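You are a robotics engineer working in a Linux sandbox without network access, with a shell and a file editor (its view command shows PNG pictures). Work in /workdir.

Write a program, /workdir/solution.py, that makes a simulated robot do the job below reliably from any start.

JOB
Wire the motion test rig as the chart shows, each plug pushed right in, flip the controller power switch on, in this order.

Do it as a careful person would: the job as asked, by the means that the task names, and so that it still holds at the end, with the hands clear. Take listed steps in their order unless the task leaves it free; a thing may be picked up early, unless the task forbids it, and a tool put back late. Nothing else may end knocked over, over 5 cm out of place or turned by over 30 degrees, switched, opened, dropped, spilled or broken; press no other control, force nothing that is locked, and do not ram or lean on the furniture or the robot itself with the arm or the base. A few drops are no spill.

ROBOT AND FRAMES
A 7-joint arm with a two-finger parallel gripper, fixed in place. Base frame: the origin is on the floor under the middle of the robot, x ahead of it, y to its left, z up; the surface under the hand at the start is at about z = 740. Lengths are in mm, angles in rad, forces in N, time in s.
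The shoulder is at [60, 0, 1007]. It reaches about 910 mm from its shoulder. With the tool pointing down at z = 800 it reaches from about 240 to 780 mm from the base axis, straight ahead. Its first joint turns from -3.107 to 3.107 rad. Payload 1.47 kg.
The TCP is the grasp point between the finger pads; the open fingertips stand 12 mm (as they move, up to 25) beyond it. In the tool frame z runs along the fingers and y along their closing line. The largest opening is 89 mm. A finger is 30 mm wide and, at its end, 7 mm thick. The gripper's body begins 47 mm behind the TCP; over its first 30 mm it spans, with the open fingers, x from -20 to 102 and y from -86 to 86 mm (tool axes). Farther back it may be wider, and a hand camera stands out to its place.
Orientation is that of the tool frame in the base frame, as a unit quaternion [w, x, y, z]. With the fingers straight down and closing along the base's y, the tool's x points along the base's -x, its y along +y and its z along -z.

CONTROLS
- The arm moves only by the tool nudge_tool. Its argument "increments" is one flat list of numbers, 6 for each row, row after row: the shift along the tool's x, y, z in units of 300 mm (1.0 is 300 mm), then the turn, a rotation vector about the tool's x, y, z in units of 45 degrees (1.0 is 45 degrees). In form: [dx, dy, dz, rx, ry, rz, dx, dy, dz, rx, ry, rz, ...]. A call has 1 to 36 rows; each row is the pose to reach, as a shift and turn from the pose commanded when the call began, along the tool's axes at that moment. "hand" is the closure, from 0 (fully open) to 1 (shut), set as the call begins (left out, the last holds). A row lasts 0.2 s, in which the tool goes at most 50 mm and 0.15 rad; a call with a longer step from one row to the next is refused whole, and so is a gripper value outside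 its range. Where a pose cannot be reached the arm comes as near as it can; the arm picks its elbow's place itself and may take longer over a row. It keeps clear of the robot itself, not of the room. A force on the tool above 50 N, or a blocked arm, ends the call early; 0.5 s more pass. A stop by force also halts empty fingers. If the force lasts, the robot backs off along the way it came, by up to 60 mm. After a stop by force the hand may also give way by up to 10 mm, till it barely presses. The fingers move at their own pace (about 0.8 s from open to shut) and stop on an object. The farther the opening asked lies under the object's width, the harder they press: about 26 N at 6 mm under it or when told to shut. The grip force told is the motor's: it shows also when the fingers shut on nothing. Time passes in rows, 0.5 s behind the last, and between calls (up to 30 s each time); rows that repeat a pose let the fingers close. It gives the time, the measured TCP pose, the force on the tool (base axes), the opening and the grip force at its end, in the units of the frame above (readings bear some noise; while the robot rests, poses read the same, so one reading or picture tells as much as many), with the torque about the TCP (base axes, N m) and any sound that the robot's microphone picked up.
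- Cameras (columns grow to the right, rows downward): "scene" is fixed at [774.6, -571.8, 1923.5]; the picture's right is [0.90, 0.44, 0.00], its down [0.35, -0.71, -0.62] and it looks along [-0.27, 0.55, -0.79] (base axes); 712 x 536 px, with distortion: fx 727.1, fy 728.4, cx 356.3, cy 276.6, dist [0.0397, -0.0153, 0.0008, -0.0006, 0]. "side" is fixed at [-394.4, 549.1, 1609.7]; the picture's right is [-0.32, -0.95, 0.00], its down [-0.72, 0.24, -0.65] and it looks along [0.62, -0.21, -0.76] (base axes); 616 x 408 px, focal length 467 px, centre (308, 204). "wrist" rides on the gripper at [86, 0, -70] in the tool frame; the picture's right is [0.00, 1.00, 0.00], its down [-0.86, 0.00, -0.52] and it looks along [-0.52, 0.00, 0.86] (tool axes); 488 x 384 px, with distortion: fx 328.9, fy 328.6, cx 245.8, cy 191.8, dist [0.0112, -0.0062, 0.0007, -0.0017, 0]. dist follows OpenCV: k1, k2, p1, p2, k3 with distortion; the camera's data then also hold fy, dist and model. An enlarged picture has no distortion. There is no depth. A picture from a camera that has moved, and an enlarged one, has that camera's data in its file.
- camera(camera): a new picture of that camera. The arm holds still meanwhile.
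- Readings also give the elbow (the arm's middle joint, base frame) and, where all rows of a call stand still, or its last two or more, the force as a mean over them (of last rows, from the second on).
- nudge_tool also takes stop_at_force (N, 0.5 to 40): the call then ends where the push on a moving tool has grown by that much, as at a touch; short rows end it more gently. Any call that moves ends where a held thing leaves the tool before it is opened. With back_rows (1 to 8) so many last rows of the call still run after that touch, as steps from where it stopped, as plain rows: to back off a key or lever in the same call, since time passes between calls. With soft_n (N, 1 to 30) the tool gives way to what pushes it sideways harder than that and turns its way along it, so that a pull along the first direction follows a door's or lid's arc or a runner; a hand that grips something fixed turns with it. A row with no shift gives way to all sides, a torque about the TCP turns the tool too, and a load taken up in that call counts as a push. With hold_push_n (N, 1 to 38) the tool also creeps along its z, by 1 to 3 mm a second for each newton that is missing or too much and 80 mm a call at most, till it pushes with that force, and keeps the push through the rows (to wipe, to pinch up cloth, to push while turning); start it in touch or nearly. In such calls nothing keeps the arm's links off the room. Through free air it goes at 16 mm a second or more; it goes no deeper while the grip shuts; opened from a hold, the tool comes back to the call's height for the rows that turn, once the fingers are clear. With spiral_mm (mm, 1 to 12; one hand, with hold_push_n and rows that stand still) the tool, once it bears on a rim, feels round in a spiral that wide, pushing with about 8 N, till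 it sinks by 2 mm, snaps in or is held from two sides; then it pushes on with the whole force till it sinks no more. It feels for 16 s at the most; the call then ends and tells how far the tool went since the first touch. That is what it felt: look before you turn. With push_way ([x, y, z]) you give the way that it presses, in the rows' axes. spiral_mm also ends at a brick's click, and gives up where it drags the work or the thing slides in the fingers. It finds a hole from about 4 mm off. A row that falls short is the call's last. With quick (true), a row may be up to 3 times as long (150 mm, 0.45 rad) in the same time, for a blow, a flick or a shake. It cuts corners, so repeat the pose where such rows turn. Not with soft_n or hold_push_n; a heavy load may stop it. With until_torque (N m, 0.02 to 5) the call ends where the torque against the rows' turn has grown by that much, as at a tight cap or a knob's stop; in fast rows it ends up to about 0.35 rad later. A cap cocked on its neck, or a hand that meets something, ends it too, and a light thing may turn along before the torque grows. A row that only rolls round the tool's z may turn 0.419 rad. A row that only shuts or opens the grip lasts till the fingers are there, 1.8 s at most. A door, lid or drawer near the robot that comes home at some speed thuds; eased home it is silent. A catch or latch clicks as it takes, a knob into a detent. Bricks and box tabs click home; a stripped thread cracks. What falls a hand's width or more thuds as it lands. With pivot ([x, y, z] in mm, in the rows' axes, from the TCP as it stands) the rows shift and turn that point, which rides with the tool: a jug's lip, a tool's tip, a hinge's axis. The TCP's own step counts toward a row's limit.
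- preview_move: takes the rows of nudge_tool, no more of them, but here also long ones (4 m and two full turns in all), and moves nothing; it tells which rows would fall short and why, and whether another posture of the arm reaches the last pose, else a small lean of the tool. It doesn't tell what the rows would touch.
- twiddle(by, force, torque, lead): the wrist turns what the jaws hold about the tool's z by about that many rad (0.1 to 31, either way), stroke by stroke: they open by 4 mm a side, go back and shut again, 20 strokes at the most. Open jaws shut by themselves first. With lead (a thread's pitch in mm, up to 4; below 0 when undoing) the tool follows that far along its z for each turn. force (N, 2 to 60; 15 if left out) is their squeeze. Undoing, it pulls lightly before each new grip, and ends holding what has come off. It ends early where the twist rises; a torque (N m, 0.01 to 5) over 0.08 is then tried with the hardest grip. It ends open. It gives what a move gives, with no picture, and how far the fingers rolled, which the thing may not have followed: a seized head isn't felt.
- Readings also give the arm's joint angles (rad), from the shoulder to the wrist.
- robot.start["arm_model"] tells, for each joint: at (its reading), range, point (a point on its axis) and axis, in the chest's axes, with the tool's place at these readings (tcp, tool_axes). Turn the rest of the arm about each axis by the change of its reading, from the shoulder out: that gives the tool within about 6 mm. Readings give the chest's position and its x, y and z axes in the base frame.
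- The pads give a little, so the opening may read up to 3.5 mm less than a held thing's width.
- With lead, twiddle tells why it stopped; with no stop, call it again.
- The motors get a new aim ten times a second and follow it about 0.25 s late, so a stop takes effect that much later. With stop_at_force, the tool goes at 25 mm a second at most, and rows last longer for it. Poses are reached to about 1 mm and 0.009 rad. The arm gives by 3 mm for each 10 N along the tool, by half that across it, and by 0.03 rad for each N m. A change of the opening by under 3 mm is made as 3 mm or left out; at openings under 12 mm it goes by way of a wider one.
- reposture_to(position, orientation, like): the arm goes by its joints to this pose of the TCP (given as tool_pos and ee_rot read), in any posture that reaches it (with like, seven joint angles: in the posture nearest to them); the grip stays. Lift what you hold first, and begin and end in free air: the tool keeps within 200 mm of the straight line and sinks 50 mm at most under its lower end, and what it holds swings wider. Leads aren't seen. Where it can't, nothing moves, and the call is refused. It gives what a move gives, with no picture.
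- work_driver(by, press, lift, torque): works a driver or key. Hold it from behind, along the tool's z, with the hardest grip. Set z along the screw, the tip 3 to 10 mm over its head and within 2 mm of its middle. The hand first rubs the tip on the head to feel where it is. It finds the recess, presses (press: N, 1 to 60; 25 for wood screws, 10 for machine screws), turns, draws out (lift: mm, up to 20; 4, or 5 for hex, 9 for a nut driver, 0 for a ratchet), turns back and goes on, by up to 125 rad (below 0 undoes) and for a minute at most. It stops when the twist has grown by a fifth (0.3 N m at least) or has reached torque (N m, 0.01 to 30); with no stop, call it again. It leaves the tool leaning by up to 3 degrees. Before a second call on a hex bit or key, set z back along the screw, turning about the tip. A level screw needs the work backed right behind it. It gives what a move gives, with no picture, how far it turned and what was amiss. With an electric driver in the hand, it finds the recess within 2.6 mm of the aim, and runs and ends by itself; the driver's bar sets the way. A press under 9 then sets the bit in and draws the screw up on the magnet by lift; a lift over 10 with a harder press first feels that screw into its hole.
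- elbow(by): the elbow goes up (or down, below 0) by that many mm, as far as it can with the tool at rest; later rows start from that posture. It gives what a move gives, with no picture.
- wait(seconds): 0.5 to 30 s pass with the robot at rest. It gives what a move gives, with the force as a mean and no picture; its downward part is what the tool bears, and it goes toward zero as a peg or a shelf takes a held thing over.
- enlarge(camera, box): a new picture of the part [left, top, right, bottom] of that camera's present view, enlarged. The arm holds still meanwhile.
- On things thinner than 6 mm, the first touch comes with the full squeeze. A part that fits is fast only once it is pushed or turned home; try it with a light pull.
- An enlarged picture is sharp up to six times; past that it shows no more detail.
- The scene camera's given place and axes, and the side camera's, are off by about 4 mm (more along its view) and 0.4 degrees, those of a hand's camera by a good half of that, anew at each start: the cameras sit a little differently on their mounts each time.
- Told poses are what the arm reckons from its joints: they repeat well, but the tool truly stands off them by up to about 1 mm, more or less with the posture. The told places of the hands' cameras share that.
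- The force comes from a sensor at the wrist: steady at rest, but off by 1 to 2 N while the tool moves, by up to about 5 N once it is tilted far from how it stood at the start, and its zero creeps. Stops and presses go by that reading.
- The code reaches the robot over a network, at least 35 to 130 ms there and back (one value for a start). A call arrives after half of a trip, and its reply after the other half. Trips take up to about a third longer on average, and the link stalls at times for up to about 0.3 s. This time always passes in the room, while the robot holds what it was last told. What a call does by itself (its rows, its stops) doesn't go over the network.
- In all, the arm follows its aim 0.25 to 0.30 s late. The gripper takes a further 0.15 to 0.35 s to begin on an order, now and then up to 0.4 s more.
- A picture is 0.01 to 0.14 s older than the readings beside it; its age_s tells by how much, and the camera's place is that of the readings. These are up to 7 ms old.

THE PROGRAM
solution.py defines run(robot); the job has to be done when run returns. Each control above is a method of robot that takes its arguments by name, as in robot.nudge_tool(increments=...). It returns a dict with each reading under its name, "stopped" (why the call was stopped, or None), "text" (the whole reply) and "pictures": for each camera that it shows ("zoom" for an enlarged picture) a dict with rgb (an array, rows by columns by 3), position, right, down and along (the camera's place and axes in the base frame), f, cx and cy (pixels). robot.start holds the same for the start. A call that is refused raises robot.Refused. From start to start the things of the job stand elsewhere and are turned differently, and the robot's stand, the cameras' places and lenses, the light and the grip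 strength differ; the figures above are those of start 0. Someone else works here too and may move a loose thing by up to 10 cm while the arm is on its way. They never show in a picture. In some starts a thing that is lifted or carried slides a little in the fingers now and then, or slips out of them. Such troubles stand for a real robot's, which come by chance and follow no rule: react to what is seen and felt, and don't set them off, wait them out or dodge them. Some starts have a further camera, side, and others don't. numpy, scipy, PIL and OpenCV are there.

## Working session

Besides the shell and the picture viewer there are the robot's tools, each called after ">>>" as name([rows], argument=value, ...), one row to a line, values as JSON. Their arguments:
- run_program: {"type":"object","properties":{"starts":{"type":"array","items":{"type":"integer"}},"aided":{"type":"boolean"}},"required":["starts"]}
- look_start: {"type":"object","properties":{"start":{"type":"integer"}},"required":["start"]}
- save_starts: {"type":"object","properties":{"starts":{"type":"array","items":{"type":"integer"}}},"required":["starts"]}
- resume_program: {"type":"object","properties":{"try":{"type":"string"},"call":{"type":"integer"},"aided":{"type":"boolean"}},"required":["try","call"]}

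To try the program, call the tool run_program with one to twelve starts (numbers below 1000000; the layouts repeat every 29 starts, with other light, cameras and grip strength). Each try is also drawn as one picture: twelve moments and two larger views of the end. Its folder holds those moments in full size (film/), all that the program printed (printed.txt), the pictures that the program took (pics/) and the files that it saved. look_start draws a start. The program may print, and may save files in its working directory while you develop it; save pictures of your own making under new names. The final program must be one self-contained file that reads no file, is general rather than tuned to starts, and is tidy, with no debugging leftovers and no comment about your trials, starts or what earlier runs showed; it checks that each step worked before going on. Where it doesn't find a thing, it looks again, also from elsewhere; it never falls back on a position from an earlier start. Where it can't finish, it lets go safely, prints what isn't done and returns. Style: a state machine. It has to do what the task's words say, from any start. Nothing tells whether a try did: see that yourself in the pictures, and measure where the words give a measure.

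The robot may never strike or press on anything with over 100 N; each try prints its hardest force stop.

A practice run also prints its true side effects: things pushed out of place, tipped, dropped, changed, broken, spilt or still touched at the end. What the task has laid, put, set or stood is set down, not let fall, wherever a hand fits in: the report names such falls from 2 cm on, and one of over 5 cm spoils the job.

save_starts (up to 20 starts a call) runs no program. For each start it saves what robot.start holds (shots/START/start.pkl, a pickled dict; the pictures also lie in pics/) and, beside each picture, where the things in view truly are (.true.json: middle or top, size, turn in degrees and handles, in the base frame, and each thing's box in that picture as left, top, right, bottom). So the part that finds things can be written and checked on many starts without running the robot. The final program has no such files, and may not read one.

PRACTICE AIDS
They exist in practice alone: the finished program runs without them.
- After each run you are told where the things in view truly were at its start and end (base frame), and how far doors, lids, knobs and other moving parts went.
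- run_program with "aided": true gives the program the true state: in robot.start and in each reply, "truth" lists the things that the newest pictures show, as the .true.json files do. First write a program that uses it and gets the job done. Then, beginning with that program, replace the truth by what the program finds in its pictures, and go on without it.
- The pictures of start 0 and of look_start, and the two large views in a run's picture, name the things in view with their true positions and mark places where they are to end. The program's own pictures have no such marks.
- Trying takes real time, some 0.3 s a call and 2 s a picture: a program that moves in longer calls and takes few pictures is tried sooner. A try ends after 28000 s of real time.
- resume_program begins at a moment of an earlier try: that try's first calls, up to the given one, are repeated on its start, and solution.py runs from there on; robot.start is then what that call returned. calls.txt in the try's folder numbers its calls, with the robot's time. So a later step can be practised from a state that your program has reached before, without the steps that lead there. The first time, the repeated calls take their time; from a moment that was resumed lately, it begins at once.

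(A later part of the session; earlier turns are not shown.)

>>> run_program(starts=[88,91,92,93,94,96,97,98,99,100,101,102])

```text
start 88: the program ran to its end; ended at 671 s after 391 calls; force stops 0; side effects: none; picture: runs/023_start88/film.png
truly, at the start (base frame, mm): red lead middle [158.0, 553.0, 744.0]; red plug middle [5.0, 656.0, 747.0], turned 58.0 degrees; red plug middle [318.0, 460.0, 747.0], turned -122.0 degrees; green lead middle [221.0, 420.0, 743.0]; green plug middle [125.0, 578.0, 747.0], turned 31.0 degrees; green plug middle [317.0, 261.0, 747.0], turned -149.0 degrees; blue lead middle [330.0, 476.0, 743.0]; blue plug middle [194.0, 599.0, 747.0], turned 48.0 degrees; blue plug middle [466.0, 354.0, 747.0], turned -132.0 degrees; white lead middle [615.0, 121.0, 743.0]; white plug middle [532.0, 287.0, 747.0], turned 26.0 degrees; white plug middle [697.0, -45.0, 747.0], turned -154.0 degrees; yellow lead middle [502.0, 211.0, 743.0]; yellow plug middle [383.0, 353.0, 747.0], turned 40.0 degrees; yellow plug middle [623.0, 70.0, 747.0], turned -140.0 degrees; controller power switch middle [554.0, 370.0, 818.0], turned to -0.0 degrees (shut 0.0, open 50.0)
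truly, at the end (base frame, mm): red lead middle [283.0, 462.0, 761.0]; red plug middle [287.0, 588.0, 778.0], turned -45.0 degrees; red plug middle [410.0, 465.0, 778.0], turned -45.0 degrees; green lead middle [325.0, 416.0, 758.0]; green plug middle [350.0, 525.0, 778.0], turned -45.0 degrees; green plug middle [442.0, 433.0, 778.0], turned -45.0 degrees; blue lead middle [464.0, 281.0, 760.0]; blue plug middle [472.0, 401.0, 778.0], turned -45.0 degrees; blue plug middle [591.0, 282.0, 778.0], turned -45.0 degrees; white lead middle [515.0, 239.0, 759.0]; white plug middle [504.0, 372.0, 778.0], turned -45.0 degrees; white plug middle [645.0, 231.0, 778.0], turned -45.0 degrees; yellow lead middle [558.0, 202.0, 760.0]; yellow plug middle [536.0, 341.0, 778.0], turned -45.0 degrees; yellow plug middle [694.0, 181.0, 778.0], turned -45.0 degrees; controller power switch middle [562.0, 378.0, 818.0], turned to 50.0 degrees (shut 0.0, open 50.0)
truly, parts that move: controller power switch turns from 0 (shut) to 50 (open) degrees: -0 at the start, -0 to 50 on the way, 50 at the end
the controller is switched on
671 {'survey': 13, 'insert': 10} {'X motor': 2}

start 91: the program ran to its end; ended at 1560 s after 824 calls; force stops 2, the hardest at 61 N; side effects: none; picture: runs/023_start91/film.png
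truly, at the start (base frame, mm): red lead middle [36.0, 542.0, 746.0]; red plug middle [-101.0, 667.0, 747.0], turned 51.0 degrees; red plug middle [186.0, 434.0, 747.0], turned -129.0 degrees; green lead middle [106.0, 491.0, 747.0]; green plug middle [-52.0, 587.0, 747.0], turned 59.0 degrees; green plug middle [266.0, 397.0, 747.0], turned -121.0 degrees; blue lead middle [118.0, 408.0, 743.0]; blue plug middle [7.0, 555.0, 747.0], turned 37.0 degrees; blue plug middle [228.0, 262.0, 747.0], turned -143.0 degrees; white lead middle [530.0, 142.0, 744.0]; white plug middle [370.0, 233.0, 747.0], turned 68.0 degrees; white plug middle [672.0, 23.0, 747.0], turned -136.0 degrees; yellow lead middle [451.0, 260.0, 743.0]; yellow plug middle [352.0, 415.0, 747.0], turned 36.0 degrees; yellow plug middle [551.0, 104.0, 747.0], turned -141.0 degrees; controller power switch middle [448.0, 405.0, 818.0], turned to -0.0 degrees (shut 0.0, open 50.0)
truly, at the end (base frame, mm): red lead middle [209.0, 480.0, 763.0]; red plug middle [182.0, 622.0, 778.0], turned -43.0 degrees; red plug middle [304.0, 499.0, 778.0], turned -45.0 degrees; green lead middle [246.0, 439.0, 765.0]; green plug middle [244.0, 561.0, 778.0], turned -46.0 degrees; green plug middle [336.0, 469.0, 778.0], turned -44.0 degrees; blue lead middle [357.0, 376.0, 787.0]; blue plug middle [365.0, 436.0, 779.0], turned -45.0 degrees; blue plug middle [484.0, 318.0, 778.0], turned -46.0 degrees; white lead middle [408.0, 274.0, 759.0]; white plug middle [398.0, 407.0, 778.0], turned -45.0 degrees; white plug middle [539.0, 266.0, 778.0], turned -45.0 degrees; yellow lead middle [453.0, 238.0, 758.0]; yellow plug middle [429.0, 376.0, 778.0], turned -45.0 degrees; yellow plug middle [588.0, 217.0, 778.0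], turned -45.0 degrees; controller power switch middle [456.0, 414.0, 818.0], turned to 50.0 degrees (shut 0.0, open 50.0)
truly, parts that move: controller power switch turns from 0 (shut) to 50 (open) degrees: -0 at the start, -0 to 50 on the way, 50 at the end
the controller is switched on
1559 {'survey': 26, 'insert': 19, 'slide': 10, 'let_go': 2, 'lay_aside': 3} {'controller FAN': 3.6, 'X motor': 1.3, 'controller Y': 3.8}

start 92: the program ran to its end; ended at 659 s after 386 calls; force stops 0; side effects: none; picture: runs/023_start92/film.png
truly, at the start (base frame, mm): red lead middle [70.0, 583.0, 743.0]; red plug middle [-30.0, 739.0, 747.0], turned 33.0 degrees; red plug middle [170.0, 428.0, 747.0], turned -147.0 degrees; green lead middle [232.0, 594.0, 743.0]; green plug middle [123.0, 744.0, 747.0], turned 36.0 degrees; green plug middle [340.0, 444.0, 747.0], turned -144.0 degrees; blue lead middle [171.0, 629.0, 743.0]; blue plug middle [79.0, 788.0, 747.0], turned 33.0 degrees; blue plug middle [278.0, 480.0, 747.0], turned -147.0 degrees; white lead middle [390.0, 226.0, 743.0]; white plug middle [257.0, 355.0, 747.0], turned 46.0 degrees; white plug middle [523.0, 97.0, 747.0], turned -134.0 degrees; yellow lead middle [513.0, 225.0, 743.0]; yellow plug middle [354.0, 320.0, 747.0], turned 59.0 degrees; yellow plug middle [673.0, 130.0, 747.0], turned -121.0 degrees; controller power switch middle [448.0, 476.0, 818.0], turned to -0.0 degrees (shut 0.0, open 50.0)
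truly, at the end (base frame, mm): red lead middle [178.0, 568.0, 761.0]; red plug middle [182.0, 693.0, 778.0], turned -44.0 degrees; red plug middle [305.0, 571.0, 778.0], turned -45.0 degrees; green lead middle [219.0, 522.0, 758.0]; green plug middle [244.0, 631.0, 778.0], turned -45.0 degrees; green plug middle [336.0, 539.0, 778.0], turned -45.0 degrees; blue lead middle [361.0, 385.0, 758.0]; blue plug middle [366.0, 507.0, 777.0], turned -45.0 degrees; blue plug middle [484.0, 388.0, 778.0], turned -45.0 degrees; white lead middle [407.0, 345.0, 760.0]; white plug middle [398.0, 477.0, 778.0], turned -45.0 degrees; white plug middle [539.0, 337.0, 778.0], turned -45.0 degrees; yellow lead middle [453.0, 308.0, 758.0]; yellow plug middle [429.0, 446.0, 778.0], turned -45.0 degrees; yellow plug middle [588.0, 287.0, 778.0], turned -45.0 degrees; controller power switch middle [456.0, 484.0, 818.0], turned to 50.0 degrees (shut 0.0, open 50.0)
truly, parts that move: controller power switch turns from 0 (shut) to 50 (open) degrees: -0 at the start, -0 to 50 on the way, 50 at the end
the controller is switched on
659 {'survey': 11, 'insert': 10, 'reseat': 1} {}

start 93: the program ran to its end; ended at 692 s after 385 calls; force stops 0; side effects: none; picture: runs/023_start93/film.png
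truly, at the start (base frame, mm): red lead middle [118.0, 468.0, 743.0]; red plug middle [-4.0, 607.0, 747.0], turned 39.0 degrees; red plug middle [243.0, 331.0, 747.0], turned -138.0 degrees; green lead middle [225.0, 445.0, 743.0]; green plug middle [75.0, 553.0, 747.0], turned 53.0 degrees; green plug middle [375.0, 337.0, 747.0], turned -126.0 degrees; blue lead middle [248.0, 577.0, 743.0]; blue plug middle [137.0, 722.0, 747.0], turned 37.0 degrees; blue plug middle [360.0, 431.0, 747.0], turned -143.0 degrees; white lead middle [554.0, 172.0, 744.0]; white plug middle [479.0, 340.0, 747.0], turned 20.0 degrees; white plug middle [641.0, 10.0, 747.0], turned -154.0 degrees; yellow lead middle [493.0, 206.0, 743.0]; yellow plug middle [345.0, 315.0, 747.0], turned 55.0 degrees; yellow plug middle [645.0, 102.0, 747.0], turned -122.0 degrees; controller power switch middle [518.0, 405.0, 818.0], turned to -0.0 degrees (shut 0.0, open 50.0)
truly, at the end (base frame, mm): red lead middle [249.0, 497.0, 759.0]; red plug middle [252.0, 623.0, 778.0], turned -45.0 degrees; red plug middle [375.0, 500.0, 778.0], turned -45.0 degrees; green lead middle [289.0, 452.0, 760.0]; green plug middle [314.0, 561.0, 778.0], turned -45.0 degrees; green plug middle [406.0, 469.0, 778.0], turned -45.0 degrees; blue lead middle [424.0, 324.0, 759.0]; blue plug middle [436.0, 436.0, 777.0], turned -45.0 degrees; blue plug middle [555.0, 318.0, 778.0], turned -45.0 degrees; white lead middle [481.0, 272.0, 757.0]; white plug middle [469.0, 407.0, 778.0], turned -45.0 degrees; white plug middle [610.0, 266.0, 778.0], turned -45.0 degrees; yellow lead middle [524.0, 239.0, 761.0]; yellow plug middle [500.0, 376.0, 778.0], turned -45.0 degrees; yellow plug middle [659.0, 217.0, 778.0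], turned -45.0 degrees; controller power switch middle [527.0, 414.0, 818.0], turned to 50.0 degrees (shut 0.0, open 50.0)
truly, parts that move: controller power switch turns from 0 (shut) to 50 (open) degrees: -0 at the start, -0 to 50 on the way, 50 at the end
the controller is switched on
691 {'survey': 13, 'insert': 10, 'slide': 2} {'controller Y': 0.6}

start 94: the program ran to its end; ended at 668 s after 378 calls; force stops 0; side effects: none; picture: runs/023_start94/film.png
truly, at the start (base frame, mm): red lead middle [280.0, 406.0, 743.0]; red plug middle [140.0, 518.0, 747.0], turned 61.0 degrees; red plug middle [409.0, 280.0, 747.0], turned -130.0 degrees; green lead middle [209.0, 435.0, 743.0]; green plug middle [93.0, 577.0, 747.0], turned 40.0 degrees; green plug middle [326.0, 292.0, 747.0], turned -139.0 degrees; blue lead middle [311.0, 543.0, 743.0]; blue plug middle [196.0, 686.0, 747.0], turned 39.0 degrees; blue plug middle [426.0, 400.0, 747.0], turned -141.0 degrees; white lead middle [605.0, 86.0, 743.0]; white plug middle [472.0, 215.0, 747.0], turned 46.0 degrees; white plug middle [738.0, -44.0, 747.0], turned -134.0 degrees; yellow lead middle [639.0, 214.0, 743.0]; yellow plug middle [490.0, 323.0, 747.0], turned 54.0 degrees; yellow plug middle [789.0, 104.0, 747.0], turned -126.0 degrees; controller power switch middle [589.0, 405.0, 818.0], turned to -0.0 degrees (shut 0.0, open 50.0)
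truly, at the end (base frame, mm): red lead middle [320.0, 497.0, 758.0]; red plug middle [323.0, 623.0, 777.0], turned -45.0 degrees; red plug middle [446.0, 500.0, 778.0], turned -45.0 degrees; green lead middle [361.0, 450.0, 758.0]; green plug middle [385.0, 561.0, 777.0], turned -45.0 degrees; green plug middle [477.0, 469.0, 778.0], turned -45.0 degrees; blue lead middle [503.0, 315.0, 758.0]; blue plug middle [507.0, 437.0, 778.0], turned -45.0 degrees; blue plug middle [626.0, 318.0, 778.0], turned -45.0 degrees; white lead middle [549.0, 274.0, 760.0]; white plug middle [540.0, 407.0, 778.0], turned -45.0 degrees; white plug middle [680.0, 266.0, 778.0], turned -45.0 degrees; yellow lead middle [594.0, 238.0, 758.0]; yellow plug middle [571.0, 376.0, 778.0], turned -45.0 degrees; yellow plug middle [730.0, 217.0, 778.0], turned -45.0 degrees; controller power switch middle [597.0, 414.0, 818.0], turned to 50.0 degrees (shut 0.0, open 50.0)
truly, parts that move: controller power switch turns from 0 (shut) to 50 (open) degrees: -0 at the start, -0 to 50 on the way, 50 at the end
the controller is switched on
668 {'survey': 12, 'insert': 10, 'lay_aside': 1} {'Y motor': 1}

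start 96: the program ran to its end; ended at 621 s after 358 calls; force stops 0; side effects: none; picture: runs/023_start96/film.png
truly, at the start (base frame, mm): red lead middle [353.0, 356.0, 743.0]; red plug middle [351.0, 541.0, 747.0], turned 0.0 degrees; red plug middle [355.0, 171.0, 747.0], turned -180.0 degrees; green lead middle [515.0, 269.0, 750.0]; green plug middle [509.0, 455.0, 747.0], turned 1.0 degrees; green plug middle [516.0, 85.0, 747.0], turned -179.0 degrees; blue lead middle [564.0, 403.0, 743.0]; blue plug middle [642.0, 569.0, 747.0], turned -18.0 degrees; blue plug middle [528.0, 221.0, 747.0], turned 162.0 degrees; white lead middle [454.0, -25.0, 743.0]; white plug middle [509.0, 152.0, 747.0], turned -17.0 degrees; white plug middle [399.0, -202.0, 747.0], turned 163.0 degrees; yellow lead middle [559.0, -166.0, 743.0]; yellow plug middle [529.0, 17.0, 747.0], turned 9.0 degrees; yellow plug middle [589.0, -349.0, 747.0], turned -171.0 degrees; controller power switch middle [603.0, 70.0, 818.0], turned to -0.0 degrees (shut 0.0, open 50.0)
truly, at the end (base frame, mm): red lead middle [478.0, 325.0, 760.0]; red plug middle [569.0, 412.0, 778.0], turned -90.0 degrees; red plug middle [569.0, 238.0, 778.0], turned -90.0 degrees; green lead middle [474.0, 263.0, 765.0]; green plug middle [569.0, 324.0, 778.0], turned -90.0 degrees; green plug middle [569.0, 194.0, 778.0], turned -90.0 degrees; blue lead middle [474.0, 85.0, 758.0]; blue plug middle [567.0, 150.0, 778.0], turned -90.0 degrees; blue plug middle [567.0, -18.0, 778.0], turned -90.0 degrees; white lead middle [482.0, 5.0, 759.0]; white plug middle [569.0, 106.0, 778.0], turned -90.0 degrees; white plug middle [569.0, -93.0, 778.0], turned -90.0 degrees; yellow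 lead middle [489.0, -54.0, 758.0]; yellow plug middle [569.0, 62.0, 778.0], turned -90.0 degrees; yellow plug middle [569.0, -163.0, 778.0], turned -90.0 degrees; controller power switch middle [615.0, 70.0, 818.0], turned to 50.0 degrees (shut 0.0, open 50.0)
truly, parts that move: controller power switch turns from 0 (shut) to 50 (open) degrees: -0 at the start, -0 to 50 on the way, 50 at the end
the controller is switched on
621 {'survey': 11, 'insert': 10} {}

start 97: the program ran to its end; ended at 734 s after 426 calls; force stops 0; side effects: none; picture: runs/023_start97/film.png
truly, at the start (base frame, mm): red lead middle [28.0, 563.0, 743.0]; red plug middle [-108.0, 688.0, 747.0], turned 47.0 degrees; red plug middle [165.0, 438.0, 747.0], turned -131.0 degrees; green lead middle [148.0, 555.0, 744.0]; green plug middle [-12.0, 651.0, 747.0], turned 63.0 degrees; green plug middle [293.0, 438.0, 747.0], turned -135.0 degrees; blue lead middle [116.0, 512.0, 743.0]; blue plug middle [50.0, 682.0, 747.0], turned 20.0 degrees; blue plug middle [195.0, 347.0, 747.0], turned -153.0 degrees; white lead middle [263.0, 306.0, 743.0]; white plug middle [113.0, 414.0, 747.0], turned 54.0 degrees; white plug middle [414.0, 197.0, 747.0], turned -126.0 degrees; yellow lead middle [578.0, 300.0, 743.0]; yellow plug middle [433.0, 416.0, 747.0], turned 51.0 degrees; yellow plug middle [723.0, 185.0, 747.0], turned -129.0 degrees; controller power switch middle [412.0, 512.0, 818.0], turned to -0.0 degrees (shut 0.0, open 50.0)
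truly, at the end (base frame, mm): red lead middle [143.0, 603.0, 762.0]; red plug middle [146.0, 729.0, 778.0], turned -45.0 degrees; red plug middle [269.0, 606.0, 778.0], turned -45.0 degrees; green lead middle [185.0, 556.0, 759.0]; green plug middle [208.0, 667.0, 778.0], turned -45.0 degrees; green plug middle [300.0, 575.0, 778.0], turned -45.0 degrees; blue lead middle [322.0, 429.0, 758.0]; blue plug middle [330.0, 543.0, 778.0], turned -45.0 degrees; blue plug middle [449.0, 424.0, 778.0], turned -45.0 degrees; white lead middle [372.0, 384.0, 757.0]; white plug middle [363.0, 513.0, 778.0], turned -45.0 degrees; white plug middle [504.0, 372.0, 778.0], turned -45.0 degrees; yellow lead middle [428.0, 319.0, 752.0]; yellow plug middle [426.0, 452.0, 747.0], turned -35.0 degrees; yellow plug middle [553.0, 323.0, 778.0], turned -45.0 degrees; controller power switch middle [412.0, 512.0, 818.0], turned to -0.0 degrees (shut 0.0, open 50.0)
truly, parts that move: controller power switch turns from 0 (shut) to 50 (open) degrees: -0 at the start, -0 to -0 on the way, -0 at the end
not done: yellow plug into controller PROBE
not done: power switch
734 {'survey': 21, 'insert': 9, 'slide': 1} {'controller PROBE': 7, 'controller X': 0.3}

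start 98: the program ran to its end; ended at 674 s after 381 calls; force stops 0; side effects: none; picture: runs/023_start98/film.png
truly, at the start (base frame, mm): red lead middle [398.0, 295.0, 743.0]; red plug middle [368.0, 477.0, 747.0], turned 9.0 degrees; red plug middle [429.0, 112.0, 747.0], turned -170.0 degrees; green lead middle [440.0, 360.0, 743.0]; green plug middle [446.0, 545.0, 747.0], turned -2.0 degrees; green plug middle [434.0, 175.0, 747.0], turned 178.0 degrees; blue lead middle [543.0, 263.0, 743.0]; blue plug middle [535.0, 446.0, 747.0], turned 3.0 degrees; blue plug middle [552.0, 80.0, 747.0], turned -177.0 degrees; white lead middle [484.0, -45.0, 744.0]; white plug middle [482.0, 141.0, 747.0], turned 3.0 degrees; white plug middle [504.0, -229.0, 747.0], turned -177.0 degrees; yellow lead middle [471.0, -147.0, 743.0]; yellow plug middle [498.0, 36.0, 747.0], turned -8.0 degrees; yellow plug middle [444.0, -331.0, 747.0], turned 172.0 degrees; controller power switch middle [603.0, 70.0, 818.0], turned to -0.0 degrees (shut 0.0, open 50.0)
truly, at the end (base frame, mm): red lead middle [489.0, 298.0, 767.0]; red plug middle [569.0, 412.0, 778.0], turned -89.0 degrees; red plug middle [569.0, 238.0, 778.0], turned -89.0 degrees; green lead middle [474.0, 263.0, 758.0]; green plug middle [569.0, 324.0, 778.0], turned -91.0 degrees; green plug middle [569.0, 194.0, 778.0], turned -90.0 degrees; blue lead middle [505.0, 114.0, 772.0]; blue plug middle [567.0, 150.0, 778.0], turned -91.0 degrees; blue plug middle [567.0, -18.0, 778.0], turned -91.0 degrees; white lead middle [481.0, 7.0, 759.0]; white plug middle [569.0, 106.0, 778.0], turned -90.0 degrees; white plug middle [569.0, -93.0, 778.0], turned -90.0 degrees; yellow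 lead middle [488.0, -53.0, 758.0]; yellow plug middle [569.0, 62.0, 778.0], turned -90.0 degrees; yellow plug middle [569.0, -163.0, 778.0], turned -90.0 degrees; controller power switch middle [615.0, 70.0, 818.0], turned to 50.0 degrees (shut 0.0, open 50.0)
truly, parts that move: controller power switch turns from 0 (shut) to 50 (open) degrees: -0 at the start, -0 to 50 on the way, 50 at the end
the controller is switched on
674 {'survey': 12, 'insert': 11, 'lay_aside': 1} {'fan': 1}

start 99: the program ran to its end; ended at 777 s after 419 calls; force stops 0; side effects: none; picture: runs/023_start99/film.png
truly, at the start (base frame, mm): red lead middle [84.0, 544.0, 744.0]; red plug middle [-79.0, 628.0, 747.0], turned 63.0 degrees; red plug middle [250.0, 464.0, 747.0], turned -115.0 degrees; green lead middle [281.0, 460.0, 743.0]; green plug middle [172.0, 609.0, 747.0], turned 36.0 degrees; green plug middle [388.0, 308.0, 747.0], turned -144.0 degrees; blue lead middle [191.0, 486.0, 743.0]; blue plug middle [61.0, 616.0, 747.0], turned 47.0 degrees; blue plug middle [317.0, 352.0, 747.0], turned -135.0 degrees; white lead middle [457.0, 179.0, 743.0]; white plug middle [294.0, 268.0, 747.0], turned 61.0 degrees; white plug middle [619.0, 90.0, 747.0], turned -119.0 degrees; yellow lead middle [502.0, 120.0, 744.0]; yellow plug middle [381.0, 260.0, 747.0], turned 41.0 degrees; yellow plug middle [624.0, -20.0, 747.0], turned -139.0 degrees; controller power switch middle [483.0, 370.0, 818.0], turned to -0.0 degrees (shut 0.0, open 50.0)
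truly, at the end (base frame, mm): red lead middle [250.0, 459.0, 761.0]; red plug middle [217.0, 587.0, 777.0], turned -45.0 degrees; red plug middle [340.0, 464.0, 778.0], turned -43.0 degrees; green lead middle [259.0, 426.0, 756.0]; green plug middle [279.0, 525.0, 778.0], turned -45.0 degrees; green plug middle [371.0, 433.0, 778.0], turned -44.0 degrees; blue lead middle [381.0, 335.0, 763.0]; blue plug middle [401.0, 401.0, 778.0], turned -46.0 degrees; blue plug middle [520.0, 283.0, 778.0], turned -46.0 degrees; white lead middle [447.0, 238.0, 759.0]; white plug middle [434.0, 372.0, 778.0], turned -45.0 degrees; white plug middle [574.0, 231.0, 778.0], turned -45.0 degrees; yellow lead middle [487.0, 201.0, 761.0]; yellow plug middle [465.0, 340.0, 778.0], turned -45.0 degrees; yellow plug middle [624.0, 181.0, 778.0], turned -45.0 degrees; controller power switch middle [491.0, 378.0, 818.0], turned to 50.0 degrees (shut 0.0, open 50.0)
truly, parts that move: controller power switch turns from 0 (shut) to 50 (open) degrees: -0 at the start, -0 to 50 on the way, 50 at the end
the controller is switched on
776 {'survey': 15, 'insert': 10, 'lay_aside': 1} {'Y motor': 3}

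start 100: the program ran to its end; ended at 1583 s after 846 calls; force stops 0; side effects: none; picture: runs/023_start100/film.png
truly, at the start (base frame, mm): red lead middle [150.0, 417.0, 743.0]; red plug middle [13.0, 542.0, 747.0], turned 48.0 degrees; red plug middle [286.0, 292.0, 747.0], turned -133.0 degrees; green lead middle [254.0, 505.0, 744.0]; green plug middle [94.0, 598.0, 747.0], turned 60.0 degrees; green plug middle [415.0, 413.0, 747.0], turned -120.0 degrees; blue lead middle [252.0, 589.0, 743.0]; blue plug middle [170.0, 753.0, 747.0], turned 27.0 degrees; blue plug middle [338.0, 428.0, 748.0], turned -150.0 degrees; white lead middle [560.0, 215.0, 744.0]; white plug middle [431.0, 344.0, 747.0], turned 44.0 degrees; white plug middle [684.0, 80.0, 747.0], turned -139.0 degrees; yellow lead middle [609.0, 170.0, 744.0]; yellow plug middle [462.0, 282.0, 747.0], turned 50.0 degrees; yellow plug middle [761.0, 65.0, 747.0], turned -123.0 degrees; controller power switch middle [554.0, 370.0, 818.0], turned to -0.0 degrees (shut 0.0, open 50.0)
truly, at the end (base frame, mm): red lead middle [285.0, 462.0, 759.0]; red plug middle [288.0, 587.0, 778.0], turned -44.0 degrees; red plug middle [410.0, 465.0, 778.0], turned -46.0 degrees; green lead middle [344.0, 368.0, 751.0]; green plug middle [350.0, 525.0, 778.0], turned -43.0 degrees; green plug middle [463.0, 306.0, 748.0], turned -42.0 degrees; blue lead middle [467.0, 301.0, 758.0]; blue plug middle [472.0, 401.0, 778.0], turned -45.0 degrees; blue plug middle [589.0, 283.0, 778.0], turned -52.0 degrees; white lead middle [520.0, 240.0, 758.0]; white plug middle [504.0, 372.0, 778.0], turned -45.0 degrees; white plug middle [645.0, 231.0, 778.0], turned -45.0 degrees; yellow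 lead middle [565.0, 201.0, 760.0]; yellow plug middle [536.0, 340.0, 778.0], turned -45.0 degrees; yellow plug middle [694.0, 181.0, 778.0], turned -45.0 degrees; controller power switch middle [554.0, 370.0, 818.0], turned to -0.0 degrees (shut 0.0, open 50.0)
truly, parts that move: controller power switch turns from 0 (shut) to 50 (open) degrees: -0 at the start, -0 to -0 on the way, -0 at the end
not done: green plug into controller Y
not done: power switch
1582 {'survey': 33, 'insert': 9, 'slide': 16, 'lay_aside': 1, 'let_go': 3} {'fan': 2.3, 'controller Y': 7.899999999999999}

start 101: the program ran to its end; ended at 629 s after 345 calls; force stops 0; side effects: none; picture: runs/023_start101/film.png
truly, at the start (base frame, mm): red lead middle [109.0, 542.0, 743.0]; red plug middle [-17.0, 677.0, 747.0], turned 43.0 degrees; red plug middle [235.0, 406.0, 747.0], turned -137.0 degrees; green lead middle [266.0, 532.0, 743.0]; green plug middle [107.0, 625.0, 747.0], turned 57.0 degrees; green plug middle [426.0, 439.0, 747.0], turned -121.0 degrees; blue lead middle [184.0, 616.0, 744.0]; blue plug middle [49.0, 743.0, 747.0], turned 46.0 degrees; blue plug middle [311.0, 483.0, 747.0], turned -139.0 degrees; white lead middle [612.0, 196.0, 745.0]; white plug middle [534.0, 366.0, 747.0], turned 29.0 degrees; white plug middle [714.0, 42.0, 747.0], turned -151.0 degrees; yellow lead middle [516.0, 248.0, 743.0]; yellow plug middle [379.0, 373.0, 747.0], turned 48.0 degrees; yellow plug middle [654.0, 123.0, 747.0], turned -132.0 degrees; controller power switch middle [518.0, 476.0, 818.0], turned to -0.0 degrees (shut 0.0, open 50.0)
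truly, at the end (base frame, mm): red lead middle [249.0, 568.0, 759.0]; red plug middle [252.0, 693.0, 778.0], turned -45.0 degrees; red plug middle [375.0, 571.0, 777.0], turned -45.0 degrees; green lead middle [359.0, 506.0, 765.0]; green plug middle [315.0, 631.0, 778.0], turned -43.0 degrees; green plug middle [407.0, 539.0, 778.0], turned -44.0 degrees; blue lead middle [419.0, 422.0, 763.0]; blue plug middle [436.0, 507.0, 778.0], turned -45.0 degrees; blue plug middle [555.0, 389.0, 778.0], turned -47.0 degrees; white lead middle [481.0, 342.0, 758.0]; white plug middle [469.0, 478.0, 778.0], turned -45.0 degrees; white plug middle [610.0, 337.0, 778.0], turned -45.0 degrees; yellow lead middle [523.0, 308.0, 760.0]; yellow plug middle [500.0, 447.0, 778.0], turned -45.0 degrees; yellow plug middle [659.0, 287.0, 778.0], turned -45.0 degrees; controller power switch middle [527.0, 484.0, 818.0], turned to 50.0 degrees (shut 0.0, open 50.0)
truly, parts that move: controller power switch turns from 0 (shut) to 50 (open) degrees: -0 at the start, -0 to 50 on the way, 50 at the end
the controller is switched on
628 {'survey': 11, 'insert': 10} {}

start 102: the program ran to its end; ended at 683 s after 384 calls; force stops 0; side effects: none; picture: runs/023_start102/film.png
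truly, at the start (base frame, mm): red lead middle [71.0, 512.0, 744.0]; red plug middle [-16.0, 676.0, 747.0], turned 32.0 degrees; red plug middle [177.0, 361.0, 747.0], turned -148.0 degrees; green lead middle [59.0, 491.0, 743.0]; green plug middle [-94.0, 595.0, 747.0], turned 56.0 degrees; green plug middle [212.0, 386.0, 747.0], turned -124.0 degrees; blue lead middle [184.0, 512.0, 743.0]; blue plug middle [33.0, 616.0, 747.0], turned 55.0 degrees; blue plug middle [335.0, 408.0, 747.0], turned -125.0 degrees; white lead middle [537.0, 174.0, 743.0]; white plug middle [399.0, 297.0, 747.0], turned 49.0 degrees; white plug middle [676.0, 51.0, 747.0], turned -131.0 degrees; yellow lead middle [430.0, 209.0, 743.0]; yellow plug middle [308.0, 349.0, 747.0], turned 41.0 degrees; yellow plug middle [553.0, 70.0, 747.0], turned -139.0 degrees; controller power switch middle [448.0, 405.0, 818.0], turned to -0.0 degrees (shut 0.0, open 50.0)
truly, at the end (base frame, mm): red lead middle [175.0, 500.0, 758.0]; red plug middle [182.0, 623.0, 778.0], turned -45.0 degrees; red plug middle [305.0, 500.0, 778.0], turned -45.0 degrees; green lead middle [219.0, 452.0, 759.0]; green plug middle [244.0, 561.0, 778.0], turned -45.0 degrees; green plug middle [336.0, 469.0, 778.0], turned -44.0 degrees; blue lead middle [360.0, 315.0, 758.0]; blue plug middle [366.0, 436.0, 777.0], turned -45.0 degrees; blue plug middle [484.0, 317.0, 777.0], turned -45.0 degrees; white lead middle [408.0, 274.0, 760.0]; white plug middle [398.0, 407.0, 778.0], turned -45.0 degrees; white plug middle [539.0, 266.0, 778.0], turned -45.0 degrees; yellow lead middle [453.0, 237.0, 758.0]; yellow plug middle [430.0, 376.0, 778.0], turned -45.0 degrees; yellow plug middle [588.0, 217.0, 778.0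], turned -45.0 degrees; controller power switch middle [456.0, 413.0, 818.0], turned to 50.0 degrees (shut 0.0, open 50.0)
truly, parts that move: controller power switch turns from 0 (shut) to 50 (open) degrees: -0 at the start, -0 to 50 on the way, 50 at the end
the controller is switched on
682 {'survey': 12, 'insert': 11, 'lay_aside': 1} {'controller STOP': 1}
```

```bash
cd /workdir; dev/sum.sh 023_start{88,91,92,93,94,96,97,98,99,100,101,102}
```

```text
== 023_start88
#21 fan w14.5 8.3ok | STOP g(r-0.2,l1.6,c0.8) w15.2 12.6ok | PROBE g(o24,l6,c1.5) w14.0 12.1ok | FAN w14.0 7.6ok | end stop g(o24,l6,c1.5) w14.0 q0.61 11.3ok | bed probe w14.0 10.8ok | X w14.7 13.4ok | X motor g(p0.12,r-0.44,l1.36,c2)
#260 X motor g(p0.12,r-0.44,l1.36,c2)
#280 Y w14.7 13.9ok | Y motor g(p0.12,o24,l6,c1.7) w14.7 9.7ok | X motor w15.2 12.6ok | 635s inspect 3.5 3.5 3.25 2.75 2.5 2.0 2.5 2.75 2.5 2.5
#380 648s flip_switch
#390 668s finish
== 023_start91
#21 end stop w14.0 10.0ok | PROBE g(r-0.2,l1.6,c0.8) w14.8 12.1ok | STOP w14.0 q0.59 13.2ok | bed probe w14.0 13.1ok | X g(o24,l6,c1.5) w15.2 13.1ok | fan w14.0 12.3ok | FAN(0.88) #210:slide ([242,-162],plug,[242,-162],by,[-120,-50])
#230 FAN g(o24,l6,c1.5) w14.0 #240:let_go
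#252 X motor(0.78) #254:slide ([289,-158],plug,[290,-162],by,[-29,-69])
#272 X motor(0.91) g(p0.12,o24,l6,c2.1) w14.8 13.6F[0.7,-3.9] #296:lay_aside
#310 Y w14.8 14.7F[-0.5,-14.3] S14.8F[-0.2,-14.3] S12.3F[0.0,-9.9] 9.9F[-0.0,-9.3] S16.1F[-0.0,-11.3] 11.3F[-0.0,-10.8] #360:lay_aside
#373 FAN(0.97) g(o24,l6,c1.5) DF #383:slide ([191,-163],plug,[187,-160],by,[0,50])
#401 X motor w15.2 12.7ok | FAN g(o24,l6,c1.7) DF #436:slide ([199,-130],plug,[195,-127],by,[-130,0])
#450 FAN g(o24,l6,c1.8) w14.8 #460:let_go
#472 Y #485:slide ([80,-193],plug,[80,-193],by,[11,-28])
#504 Y #516:slide ([80,-206],plug,[80,-206],by,[-100,0])
#533 Y #544:slide ([85,-202],plug,[85,-202],by,[30,-0])
#560 Y #571:slide ([93,-198],plug,[97,-195],by,[-21,-21])
#590 Y #603:slide ([95,-195],plug,[100,-193],by,[11,-28])
#619 Y #632:slide ([95,-200],cord,[118,-236],by,[21,-21])
#652 Y motor w14.8 13.2ok | Y w15.2 12.4F[0.0,-12.2] S14.7F[-0.0,-13.5] S14.3F[0.3,-9.2] 9.2F[0.4,-8.6] S16.3F[0.1,-12.2] #727:lay_aside
#740 FAN w14.0 11.3ok | Y(0.86) g(o21,s11,l6,c5.5) w14.8 11.3ok | 1519s inspect 3.75 3.5 3.5 4.0 3.75 4.0 3.75 4.25 4.0 4.0
#813 1534s flip_switch
#823 1556s finish
== 023_start92
#21 bed probe w13.9 13.4ok | PROBE w13.9 11.6ok | fan g(o24,l6,c1.5) w13.9 7.5ok | Y w14.8 11.3ok | FAN w13.9 10.6ok | Y motor g(p0.12,r-0.28,l1.52,c1.4) w16.0 12.3F[1.4,4.6]
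#208 end stop w13.9 11.9ok | STOP w13.9 7.2ok | X motor w14.8 12.5ok | X w14.8 10.5ok | 589s inspect 2.5 2.0 1.75 2.25 2.25 1.75 2.25 2.5 5.75 2.0 #345:reseat 1.9ok | 623s inspect 2.25 2.25 2.25 2.5 2.25 2.0 2.25 2.5 1.75 2.0
#375 635s flip_switch
#385 656s finish
== 023_start93
#21 STOP w14.1 13.9ok | end stop w14.1 14.4ok | PROBE w14.1 13.3ok | bed probe w14.1 13.1ok | fan w14.1 12.5ok | FAN g(o24,l6,c1.5) w14.1 11.3ok | X motor w14.8 14.5ok | X w14.8 14.2ok | Y motor w14.8 14.7ok | Y(0.99) #292:slide ([55,-128],plug,[70,-136],by,[50,-0])
#309 Y g(o24,l6,c3.3) DF #321:slide ([47,-130],cord,[86,-149],by,[69,-29])
#339 Y w14.8 12.8ok | 654s inspect 4.0 3.75 4.0 4.5 4.75 4.75 4.75 5.5 5.0 5.0
#374 667s flip_switch
#384 688s finish
== 023_start94
#22 bed probe w14.1 9.1ok | PROBE w14.1 14.6ok | fan w14.1 11.1ok | FAN w14.1 10.1ok | X w14.8 13.3ok | X motor g(p0.12,o24,l6,c1.7) w15.2 10.1ok | end stop w14.1 q0.58 13.1ok | STOP w14.1 13.7ok | Y motor w14.8 #286:lay_aside
#299 Y w15.2 13.5ok | Y motor w14.8 11.4ok | 632s inspect 3.75 2.75 3.25 3.25 3.25 3.25 3.5 3.5 3.25 2.75
#367 645s flip_switch
#377 665s finish
== 023_start96
#23 Y g(p0.12,o21,c0.5) w14.8 11.9ok | end stop w14.0 q0.52 14.4ok | STOP w14.0 q0.6 15.2ok | PROBE g(r-0.2,l1.6,c0.8) w15.1 15.5ok | bed probe g(p0.12,r0.1,l1.7,c0.6) w14.8 10.6ok | fan w14.0 12.2ok | FAN g(o24,l6,c1.5) w14.4 12.6ok | Y motor w14.8 13.8ok | X motor w14.8 15.4ok | X w15.1 13.3ok | 586s inspect 2.0 2.0 2.25 2.5 2.75 2.5 2.75 2.25 2.75 2.75
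#346 597s flip_switch
#357 618s finish
== 023_start97
#21 Y w14.8 10.7ok | Y motor w14.8 11.7ok | STOP w14.0 14.0ok | end stop w14.0 11.9ok | PROBE g(r-0.36,l1.44,c1.4)
#165 FAN w14.0 11.5ok | X #199:slide ([109,-159],plug,[111,-155],by,[-46,19])
#218 X g(o24,l6,c1.5) w15.2 13.5ok | X motor w14.8 12.2ok | bed probe w14.0 15.7ok | PROBE
#321 PROBE
#331 PROBE
#341 fan w14.0 11.2ok | PROBE
#380 PROBE
#390 PROBE
#425 731s finish
== 023_start98
#22 fan g(p0.12,r0.28,l1.52,c1.4) w14.9 q0.56 dp-0.156 10.9F[-0.9,4.9] q0.53 dp-0.303 #40:lay_aside
#53 end stop w14.0 13.8ok | STOP w14.0 15.1ok | PROBE w14.0 13.8ok | bed probe w14.0 9.3ok | FAN w14.0 dp0.131 11.4ok | Y w15.1 12.8ok | Y motor w14.9 12.5ok | X g(o24,l6,c1.5) w14.9 9.7ok | X motor w14.9 13.2ok | fan w14.0 10.2ok | 640s inspect 5.0 4.75 4.5 5.0 4.75 5.0 5.25 5.25 5.5 4.25
#370 651s flip_switch
#380 671s finish
== 023_start99
#21 fan w14.1 4.7ok | FAN g(o24,l6,c1.5) w14.1 8.6ok | end stop w14.1 q0.61 13.7ok | Y motor g(p0.12,r-0.36,l1.44,c1.7)
#132 bed probe w14.1 11.4ok | Y w15.3 14.2ok | PROBE w14.1 13.1ok | Y motor g(p0.22,r-0.36,l1.44,c1.9)
#244 Y motor g(p0.12,r-0.5,o23.5,l1.3,c2.5)
#266 X g(r0.28,o22.4,s-7,l1.52,c4.2) w15.6 #274:lay_aside
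#287 STOP w14.1 15.4ok | X w15.3 dp0.252 10.3ok | Y motor g(p0.34,o21,c1) w15.3 12.8ok | X motor w14.7 12.9ok | 738s inspect 3.75 3.25 3.0 3.75 3.75 3.25 4.0 4.0 4.0 3.75
#408 752s flip_switch
#418 773s finish
== 023_start100
#21 bed probe w14.0 6.5ok | PROBE g(o24,l6,c1.5) w14.0 10.3ok | end stop w14.0 q0.59 10.6ok | STOP g(p0.22,o21,c0.7) w14.0 12.0ok | FAN w14.0 13.0ok | fan g(o24,l6,c1.5) #189:slide ([165,-80],plug,[164,-85],by,[-19,-46])
#203 fan g(o24,l6,c1.5) w14.0 dp-0.143 #214:lay_aside
#227 Y motor w14.8 13.3ok | X motor w15.3 9.5ok | X w15.3 14.7ok | fan #327:slide ([-39,-227],cord,[3,-219],by,[46,19])
#347 fan w14.0 12.8ok | Y #381:slide ([-59,-52],cord,[34,-112],by,[120,-50])
#397 Y g(p0.12,o24,l6,c3.4) DF #409:slide ([-59,-52],cord,[49,-93],by,[120,-50])
#429 Y(0.75) #433:slide ([-0,-74],cord,[43,-130],by,[120,-50])
#449 Y(0.0) g(o24,l6,c2.1) DF #463:slide ([-2,-73],cord,[65,-147],by,[92,-38])
#483 Y(0.0) #485:slide ([-9,-61],cord,[32,-132],by,[120,-50])
#505 Y(0.62) g(o21,s-7,l6,c5.4) DF #515:slide ([-2,-87],plug,[6,-97],by,[92,-38])
#534 Y(0.0) #536:slide ([1,-61],cord,[92,-151],by,[130,-0])
#555 Y(0.68) g(o24,l6,c1.7) DF #566:slide ([3,-80],plug,[1,-76],by,[92,-38])
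#586 Y(0.0) #590:slide ([5,-79],cord,[50,-152],by,[120,-50])
#609 Y(0.86) g(o24,l6,c3) DF #621:slide ([7,-89],plug,[19,-81],by,[-0,-100])
#640 Y(0.9) g(o24,l6,c2.6) DF #652:slide ([2,-92],cord,[28,-155],by,[130,-0])
#669 Y(0.83) g(o24,l6,c1.5) w15.5 #679:let_go
#691 Y(0.89) g(o24,l6,c2.1) DF #701:slide ([13,-97],cord,[68,-171],by,[130,-0])
#721 Y(0.89) #723:slide ([14,-92],plug,[27,-91],by,[92,-38])
#743 Y(0.99) g(o24,l6,c3.2) w15.3 #754:let_go
#767 Y g(o21,s11,l6,c3.7) DF #778:slide ([17,-87],cord,[113,-152],by,[130,-0])
#796 Y(0.96) g(o24,l6,c2) w14.8 #809:let_go
#845 1579s finish
== 023_start101
#21 Y w14.7 9.7ok | Y motor w14.7 9.4ok | STOP g(p0.12,r-0.2,l1.6,c1) w14.7 6.5ok | end stop w14.1 12.4ok | bed probe w14.1 8.9ok | PROBE w14.1 8.7ok | FAN w14.1 8.8ok | fan w14.1 7.5ok | X motor w15.4 12.5ok | X w14.7 6.9ok | 591s inspect 1.0 1.75 1.25 1.0 1.5 1.5 1.5 2.0 1.25 2.25
#334 606s flip_switch
#344 626s finish
== 023_start102
#21 STOP w14.0 q0.61 14.7F[-0.0,-5.0] q0.57 dp-0.443 #42:lay_aside
#56 end stop w14.0 q0.61 14.1ok | bed probe w14.0 11.4ok | PROBE w14.0 9.8ok | fan w14.0 12.1ok | FAN w14.0 10.0ok | Y w14.8 11.6ok | Y motor g(p0.12,o21,c0.5) w15.2 15.9ok | X g(o24,l6,c1.5) w15.2 15.3ok | X motor w15.2 12.7ok | STOP g(o21,s11,c0.9) w14.0 q0.57 9.7ok | 649s inspect 3.25 3.0 3.5 3.75 3.75 3.5 3.75 3.75 4.25 4.5
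#373 659s flip_switch
#383 680s finish
```

```bash
cd /workdir; grep -A16 '^#142\|^#14[0-9] .*aim' runs/023_start97/log.txt | cut -c1-220 | head -30; grep -A7 '^#321 .*aim' runs/023_start97/log.txt | cut -c1-250; echo; grep -B3 -A5 "'r': -0.44" runs/023_start88/log.txt | cut -c1-220; grep -B3 -A4 "'r': -0.[35]" runs/023_start99/log.txt | cut -c1-220
```

```text
#143 255s aim ('yellow', 'controller PROBE', 1.38)
     table #145 y(-85,-31,96|1.36)
#145 260s grip {'p': 0.0, 'r': -0.36, 'o': 26, 's': 5, 'l': np.float64(1.44), 'c': 1.4}
#155 278s survey 
     table #165 b(370,-118,66|1.34) b(11,-169,-95|1.30) r(127,-136,-61|1.36) r(482,-221,92|1.34) y(-84,-28,93|1.39) y(-448,7,-85|1.39)
#165 292s choose 
#165 292s aim ('blue', 'controller FAN', 1.34)
     table #167 b(369,-117,67|1.34)
#167 296s grip {'p': 0.0, 'r': -0.0, 'o': 26, 's': 5, 'l': np.float64(1.8), 'c': 0.0}
#175 310s lift 14.0
#176 311s carry 
#178 326s check_hold 
     held #179 [19.5, -0.0, 20.1] d [0.0, -0.4, 0.2] roll -0.02 pitch 0.0 d -0.001 q 0.79 w 14.0
#179 326s insert 
     #184 STOP stopped in row 5: the force on the tool changed by as much as was aske  F [0.1, 1.0, -0.7] z 797.9 w 14.0
     #185   heard: snap F [-26.7, -30.9, 6.5] z 797.9 w 14.0
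     push 38 soft from 11.5 True face-socket [-0.0, -1.1, -1.8] F [-2.9, -40.7, 6.5] w 14.0 tilt [0.079, -0.008, -0.0]
#321 572s aim ('yellow', 'controller PROBE', 1.31)
     table #323 
#323 576s survey 
     table #331 b(-32,-197,-80|1.29) y(-52,-15,10|1.35)
#331 588s choose 
#331 588s aim ('yellow', 'controller PROBE', 1.35)
     table #333 
#333 594s survey 

#237 408s choose 
#237 408s aim ('red', 'X motor', 1.26)
     table #239 g(450,-133,75|1.33) r(458,-160,91|1.29)
#239 414s grip {'p': 0.12, 'r': -0.44, 'o': 26, 's': 5, 'l': np.float64(1.36), 'c': 2.0}
#250 432s survey 
     table #260 g(448,-135,74|1.30) g(94,-222,-103|1.23) r(456,-151,88|1.21)
#260 445s choose 
#260 445s aim ('red', 'X motor', 1.21)
     table #262 g(449,-132,75|1.31) r(459,-149,87|1.29)
#262 450s grip {'p': 0.12, 'r': -0.44, 'o': 26, 's': 5, 'l': np.float64(1.36), 'c': 2.0}
#271 468s survey 
     table #280 g(447,-129,74|1.29) g(94,-222,-103|1.19) r(457,-145,85|1.28)
#280 480s choose 
#280 480s aim ('green', 'controller Y', 1.19)
     table #282 g(96,-223,-103|1.29)
#111 207s choose 
#111 207s aim ('green', 'Y motor', 1.32)
     table #113 g(386,-32,80|1.28)
#113 212s grip {'p': 0.12, 'r': -0.36, 'o': 26, 's': 5, 'l': np.float64(1.44), 'c': 1.7}
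#122 230s survey 
     table #132 g(388,-24,80|1.31) g(26,-90,-99|1.25) r(356,-159,120|1.38) r(60,-76,-149|1.36) w(84,-220,119|1.19) y(-372,-156,-93|1.36) y(-8,-131,86|1.34)
#132 243s choose 
#132 243s aim ('yellow', 'bed probe', 1.36)
--
#221 409s choose 
#221 409s aim ('green', 'Y motor', 1.31)
     table #223 g(382,-24,73|1.29)
#223 414s grip {'p': 0.22, 'r': -0.36, 'o': 26, 's': 5, 'l': np.float64(1.44), 'c': 1.9}
#233 432s survey 
     table #244 g(383,-18,67|1.32) r(372,-159,129|1.33) r(52,-37,-107|1.25) w(84,-221,117|1.18)
#244 446s choose 
#244 446s aim ('green', 'Y motor', 1.32)
     table #246 g(381,-18,66|1.28)
#246 452s grip {'p': 0.12, 'r': -0.5, 'o': np.float64(23.5), 's': 5, 'l': np.float64(1.3), 'c': 2.5}
#257 471s survey 
     table #266 g(382,-16,65|1.32) r(372,-159,129|1.31) r(52,-36,-107|1.25) w(85,-220,117|1.15)
#266 483s choose 
#266 483s aim ('red', 'controller X', 1.25)
```

```bash
cd /workdir; cat dev/ortho.py | head -30; grep 'table #' runs/023_start100/log.txt | awk 'NF>2' | cut -c1-250 | head -24
```

```text
import sys; sys.path.insert(0,'/workdir/dev')
from lib import *
# ortho.py cols k run:n,n  -> top views of surveys (u from 620 to -420)
def ortho(e,k,u0=620,u1=-420):
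    rig=rig_of(e[3]); u,v=np.meshgrid(np.arange(u0,u1,-1/k),np.arange(70,-290,-1/k)); P=rig.world(np.stack([u,v,np.full_like(u,745)],-1))
    im=np.zeros(u.shape+(3,),np.uint8); best=np.full(u.shape,1e9)
    for d in e[2]:
        w=V(d); hid=S.hidden_in(w,rig,S.BLOCKS[:0]).astype(np.float32); ok=w.shows(P,1)&(w.sample(hid,P)<.1)
        c=np.linalg.norm(P-w.origin,axis=-1)+1e4*~ok; m=(c<best)&w.shows(P,1); im[m]=w.sample(gam(w),P)[m]; best=np.where(m,c,best)
    cv2.putText(im,f'#{e[1]}',(4,14),0,0.5,(0,255,255),1); return im
if __name__=='__main__':
    ims=[]; lim=[int(x) for x in os.environ.get('U','620,-420').split(',')]
    for a in sys.argv[3:]:
        d,ns=a.split(':'); L=runlog(d)
        ims+=[ortho(e,float(sys.argv[2]),*lim) for n in ns.split(',') for e in L if e[0]=='table' and e[1]==int(n)]
    mosaic(ims,int(sys.argv[1]),'/workdir/view/a.png',1.0)
     table #21 b(195,-83,-106|1.35) b(543,26,73|1.31) g(131,-41,-75|1.31) g(484,-135,104|1.23) r(501,-232,91|1.31) r(138,-217,-88|1.26) w(-294,-86,-93|1.18) w(67,-78,89|1.11) y(-357,-43,-79|1.32) y(0,-99,94|1.30)
     table #23 w(-295,-85,-93|1.23) y(-358,-42,-78|1.35)
     table #52 b(194,-86,-106|1.34) b(543,23,72|1.33) g(130,-44,-74|1.30) g(483,-138,103|1.22) r(501,-235,92|1.31) r(139,-220,-86|1.24) w(-288,-126,-93|1.16) w(68,-80,92|1.11) y(23,-92,88|1.29)
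     table #54 w(67,-82,93|1.24) y(23,-94,86|1.36)
     table #83 b(194,-89,-106|1.32) b(542,21,73|1.31) g(130,-46,-74|1.30) g(483,-140,104|1.20) r(500,-238,93|1.29) r(137,-222,-87|1.25) w(-290,-127,-96|1.17) w(67,-83,93|1.16)
     table #85 w(-291,-127,-97|1.21)
     table #114 b(193,-88,-106|1.36) b(542,21,73|1.32) g(130,-46,-74|1.30) g(483,-140,105|1.21) r(137,-222,-88|1.28) r(500,-237,93|1.28) w(108,-68,68|1.26)
     table #116 g(130,-47,-74|1.34) w(108,-69,67|1.15)
     table #145 b(542,21,73|1.32) b(194,-88,-106|1.32) g(130,-46,-74|1.29) g(483,-140,104|1.20) r(500,-238,91|1.29) r(138,-222,-87|1.27)
     table #147 b(542,19,72|1.33)
     table #177 b(164,-79,-81|1.36) g(121,-26,-61|1.32) g(442,-153,78|1.13) r(499,-237,93|1.28) r(138,-222,-86|1.25)
     table #179 b(164,-80,-79|1.31) g(120,-26,-61|1.35)
     table #203 b(154,-67,-67|1.37) g(117,-22,-52|1.32) g(445,-153,87|1.17) r(499,-237,91|1.28) r(138,-222,-87|1.25)
     table #205 b(157,-68,-65|1.25) g(117,-23,-52|1.35)
     table #227 b(-144,-168,-35|1.30) g(197,-191,67|1.20) g(13,-87,46|0.82) r(499,-238,93|1.29) r(137,-222,-88|1.24)
     table #229 g(197,-193,68|1.28) r(136,-224,-87|1.33)
     table #257 b(-42,-226,-66|1.24) g(-16,-94,-33|1.15) r(499,-238,92|1.30) r(138,-223,-87|1.26)
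     table #259 r(499,-240,91|1.28)
     table #289 b(-43,-225,-66|1.27) g(-17,-94,-34|1.14) r(115,-221,-82|1.25)
     table #291 r(113,-222,-82|1.27)
     table #321 b(-42,-225,-66|1.28) g(-17,-94,-34|1.13)
     table #323 b(-38,-227,-62|0.66)
     table #325 b(-38,-227,-63|0.67)
     table #327 b(-38,-227,-63|0.68)
```

```bash
cd /workdir; U=600,-330 python3 dev/ortho.py 2 0.95 023_start100:21,145,177,227,257,347,377,669
```

```text
(no output)
```

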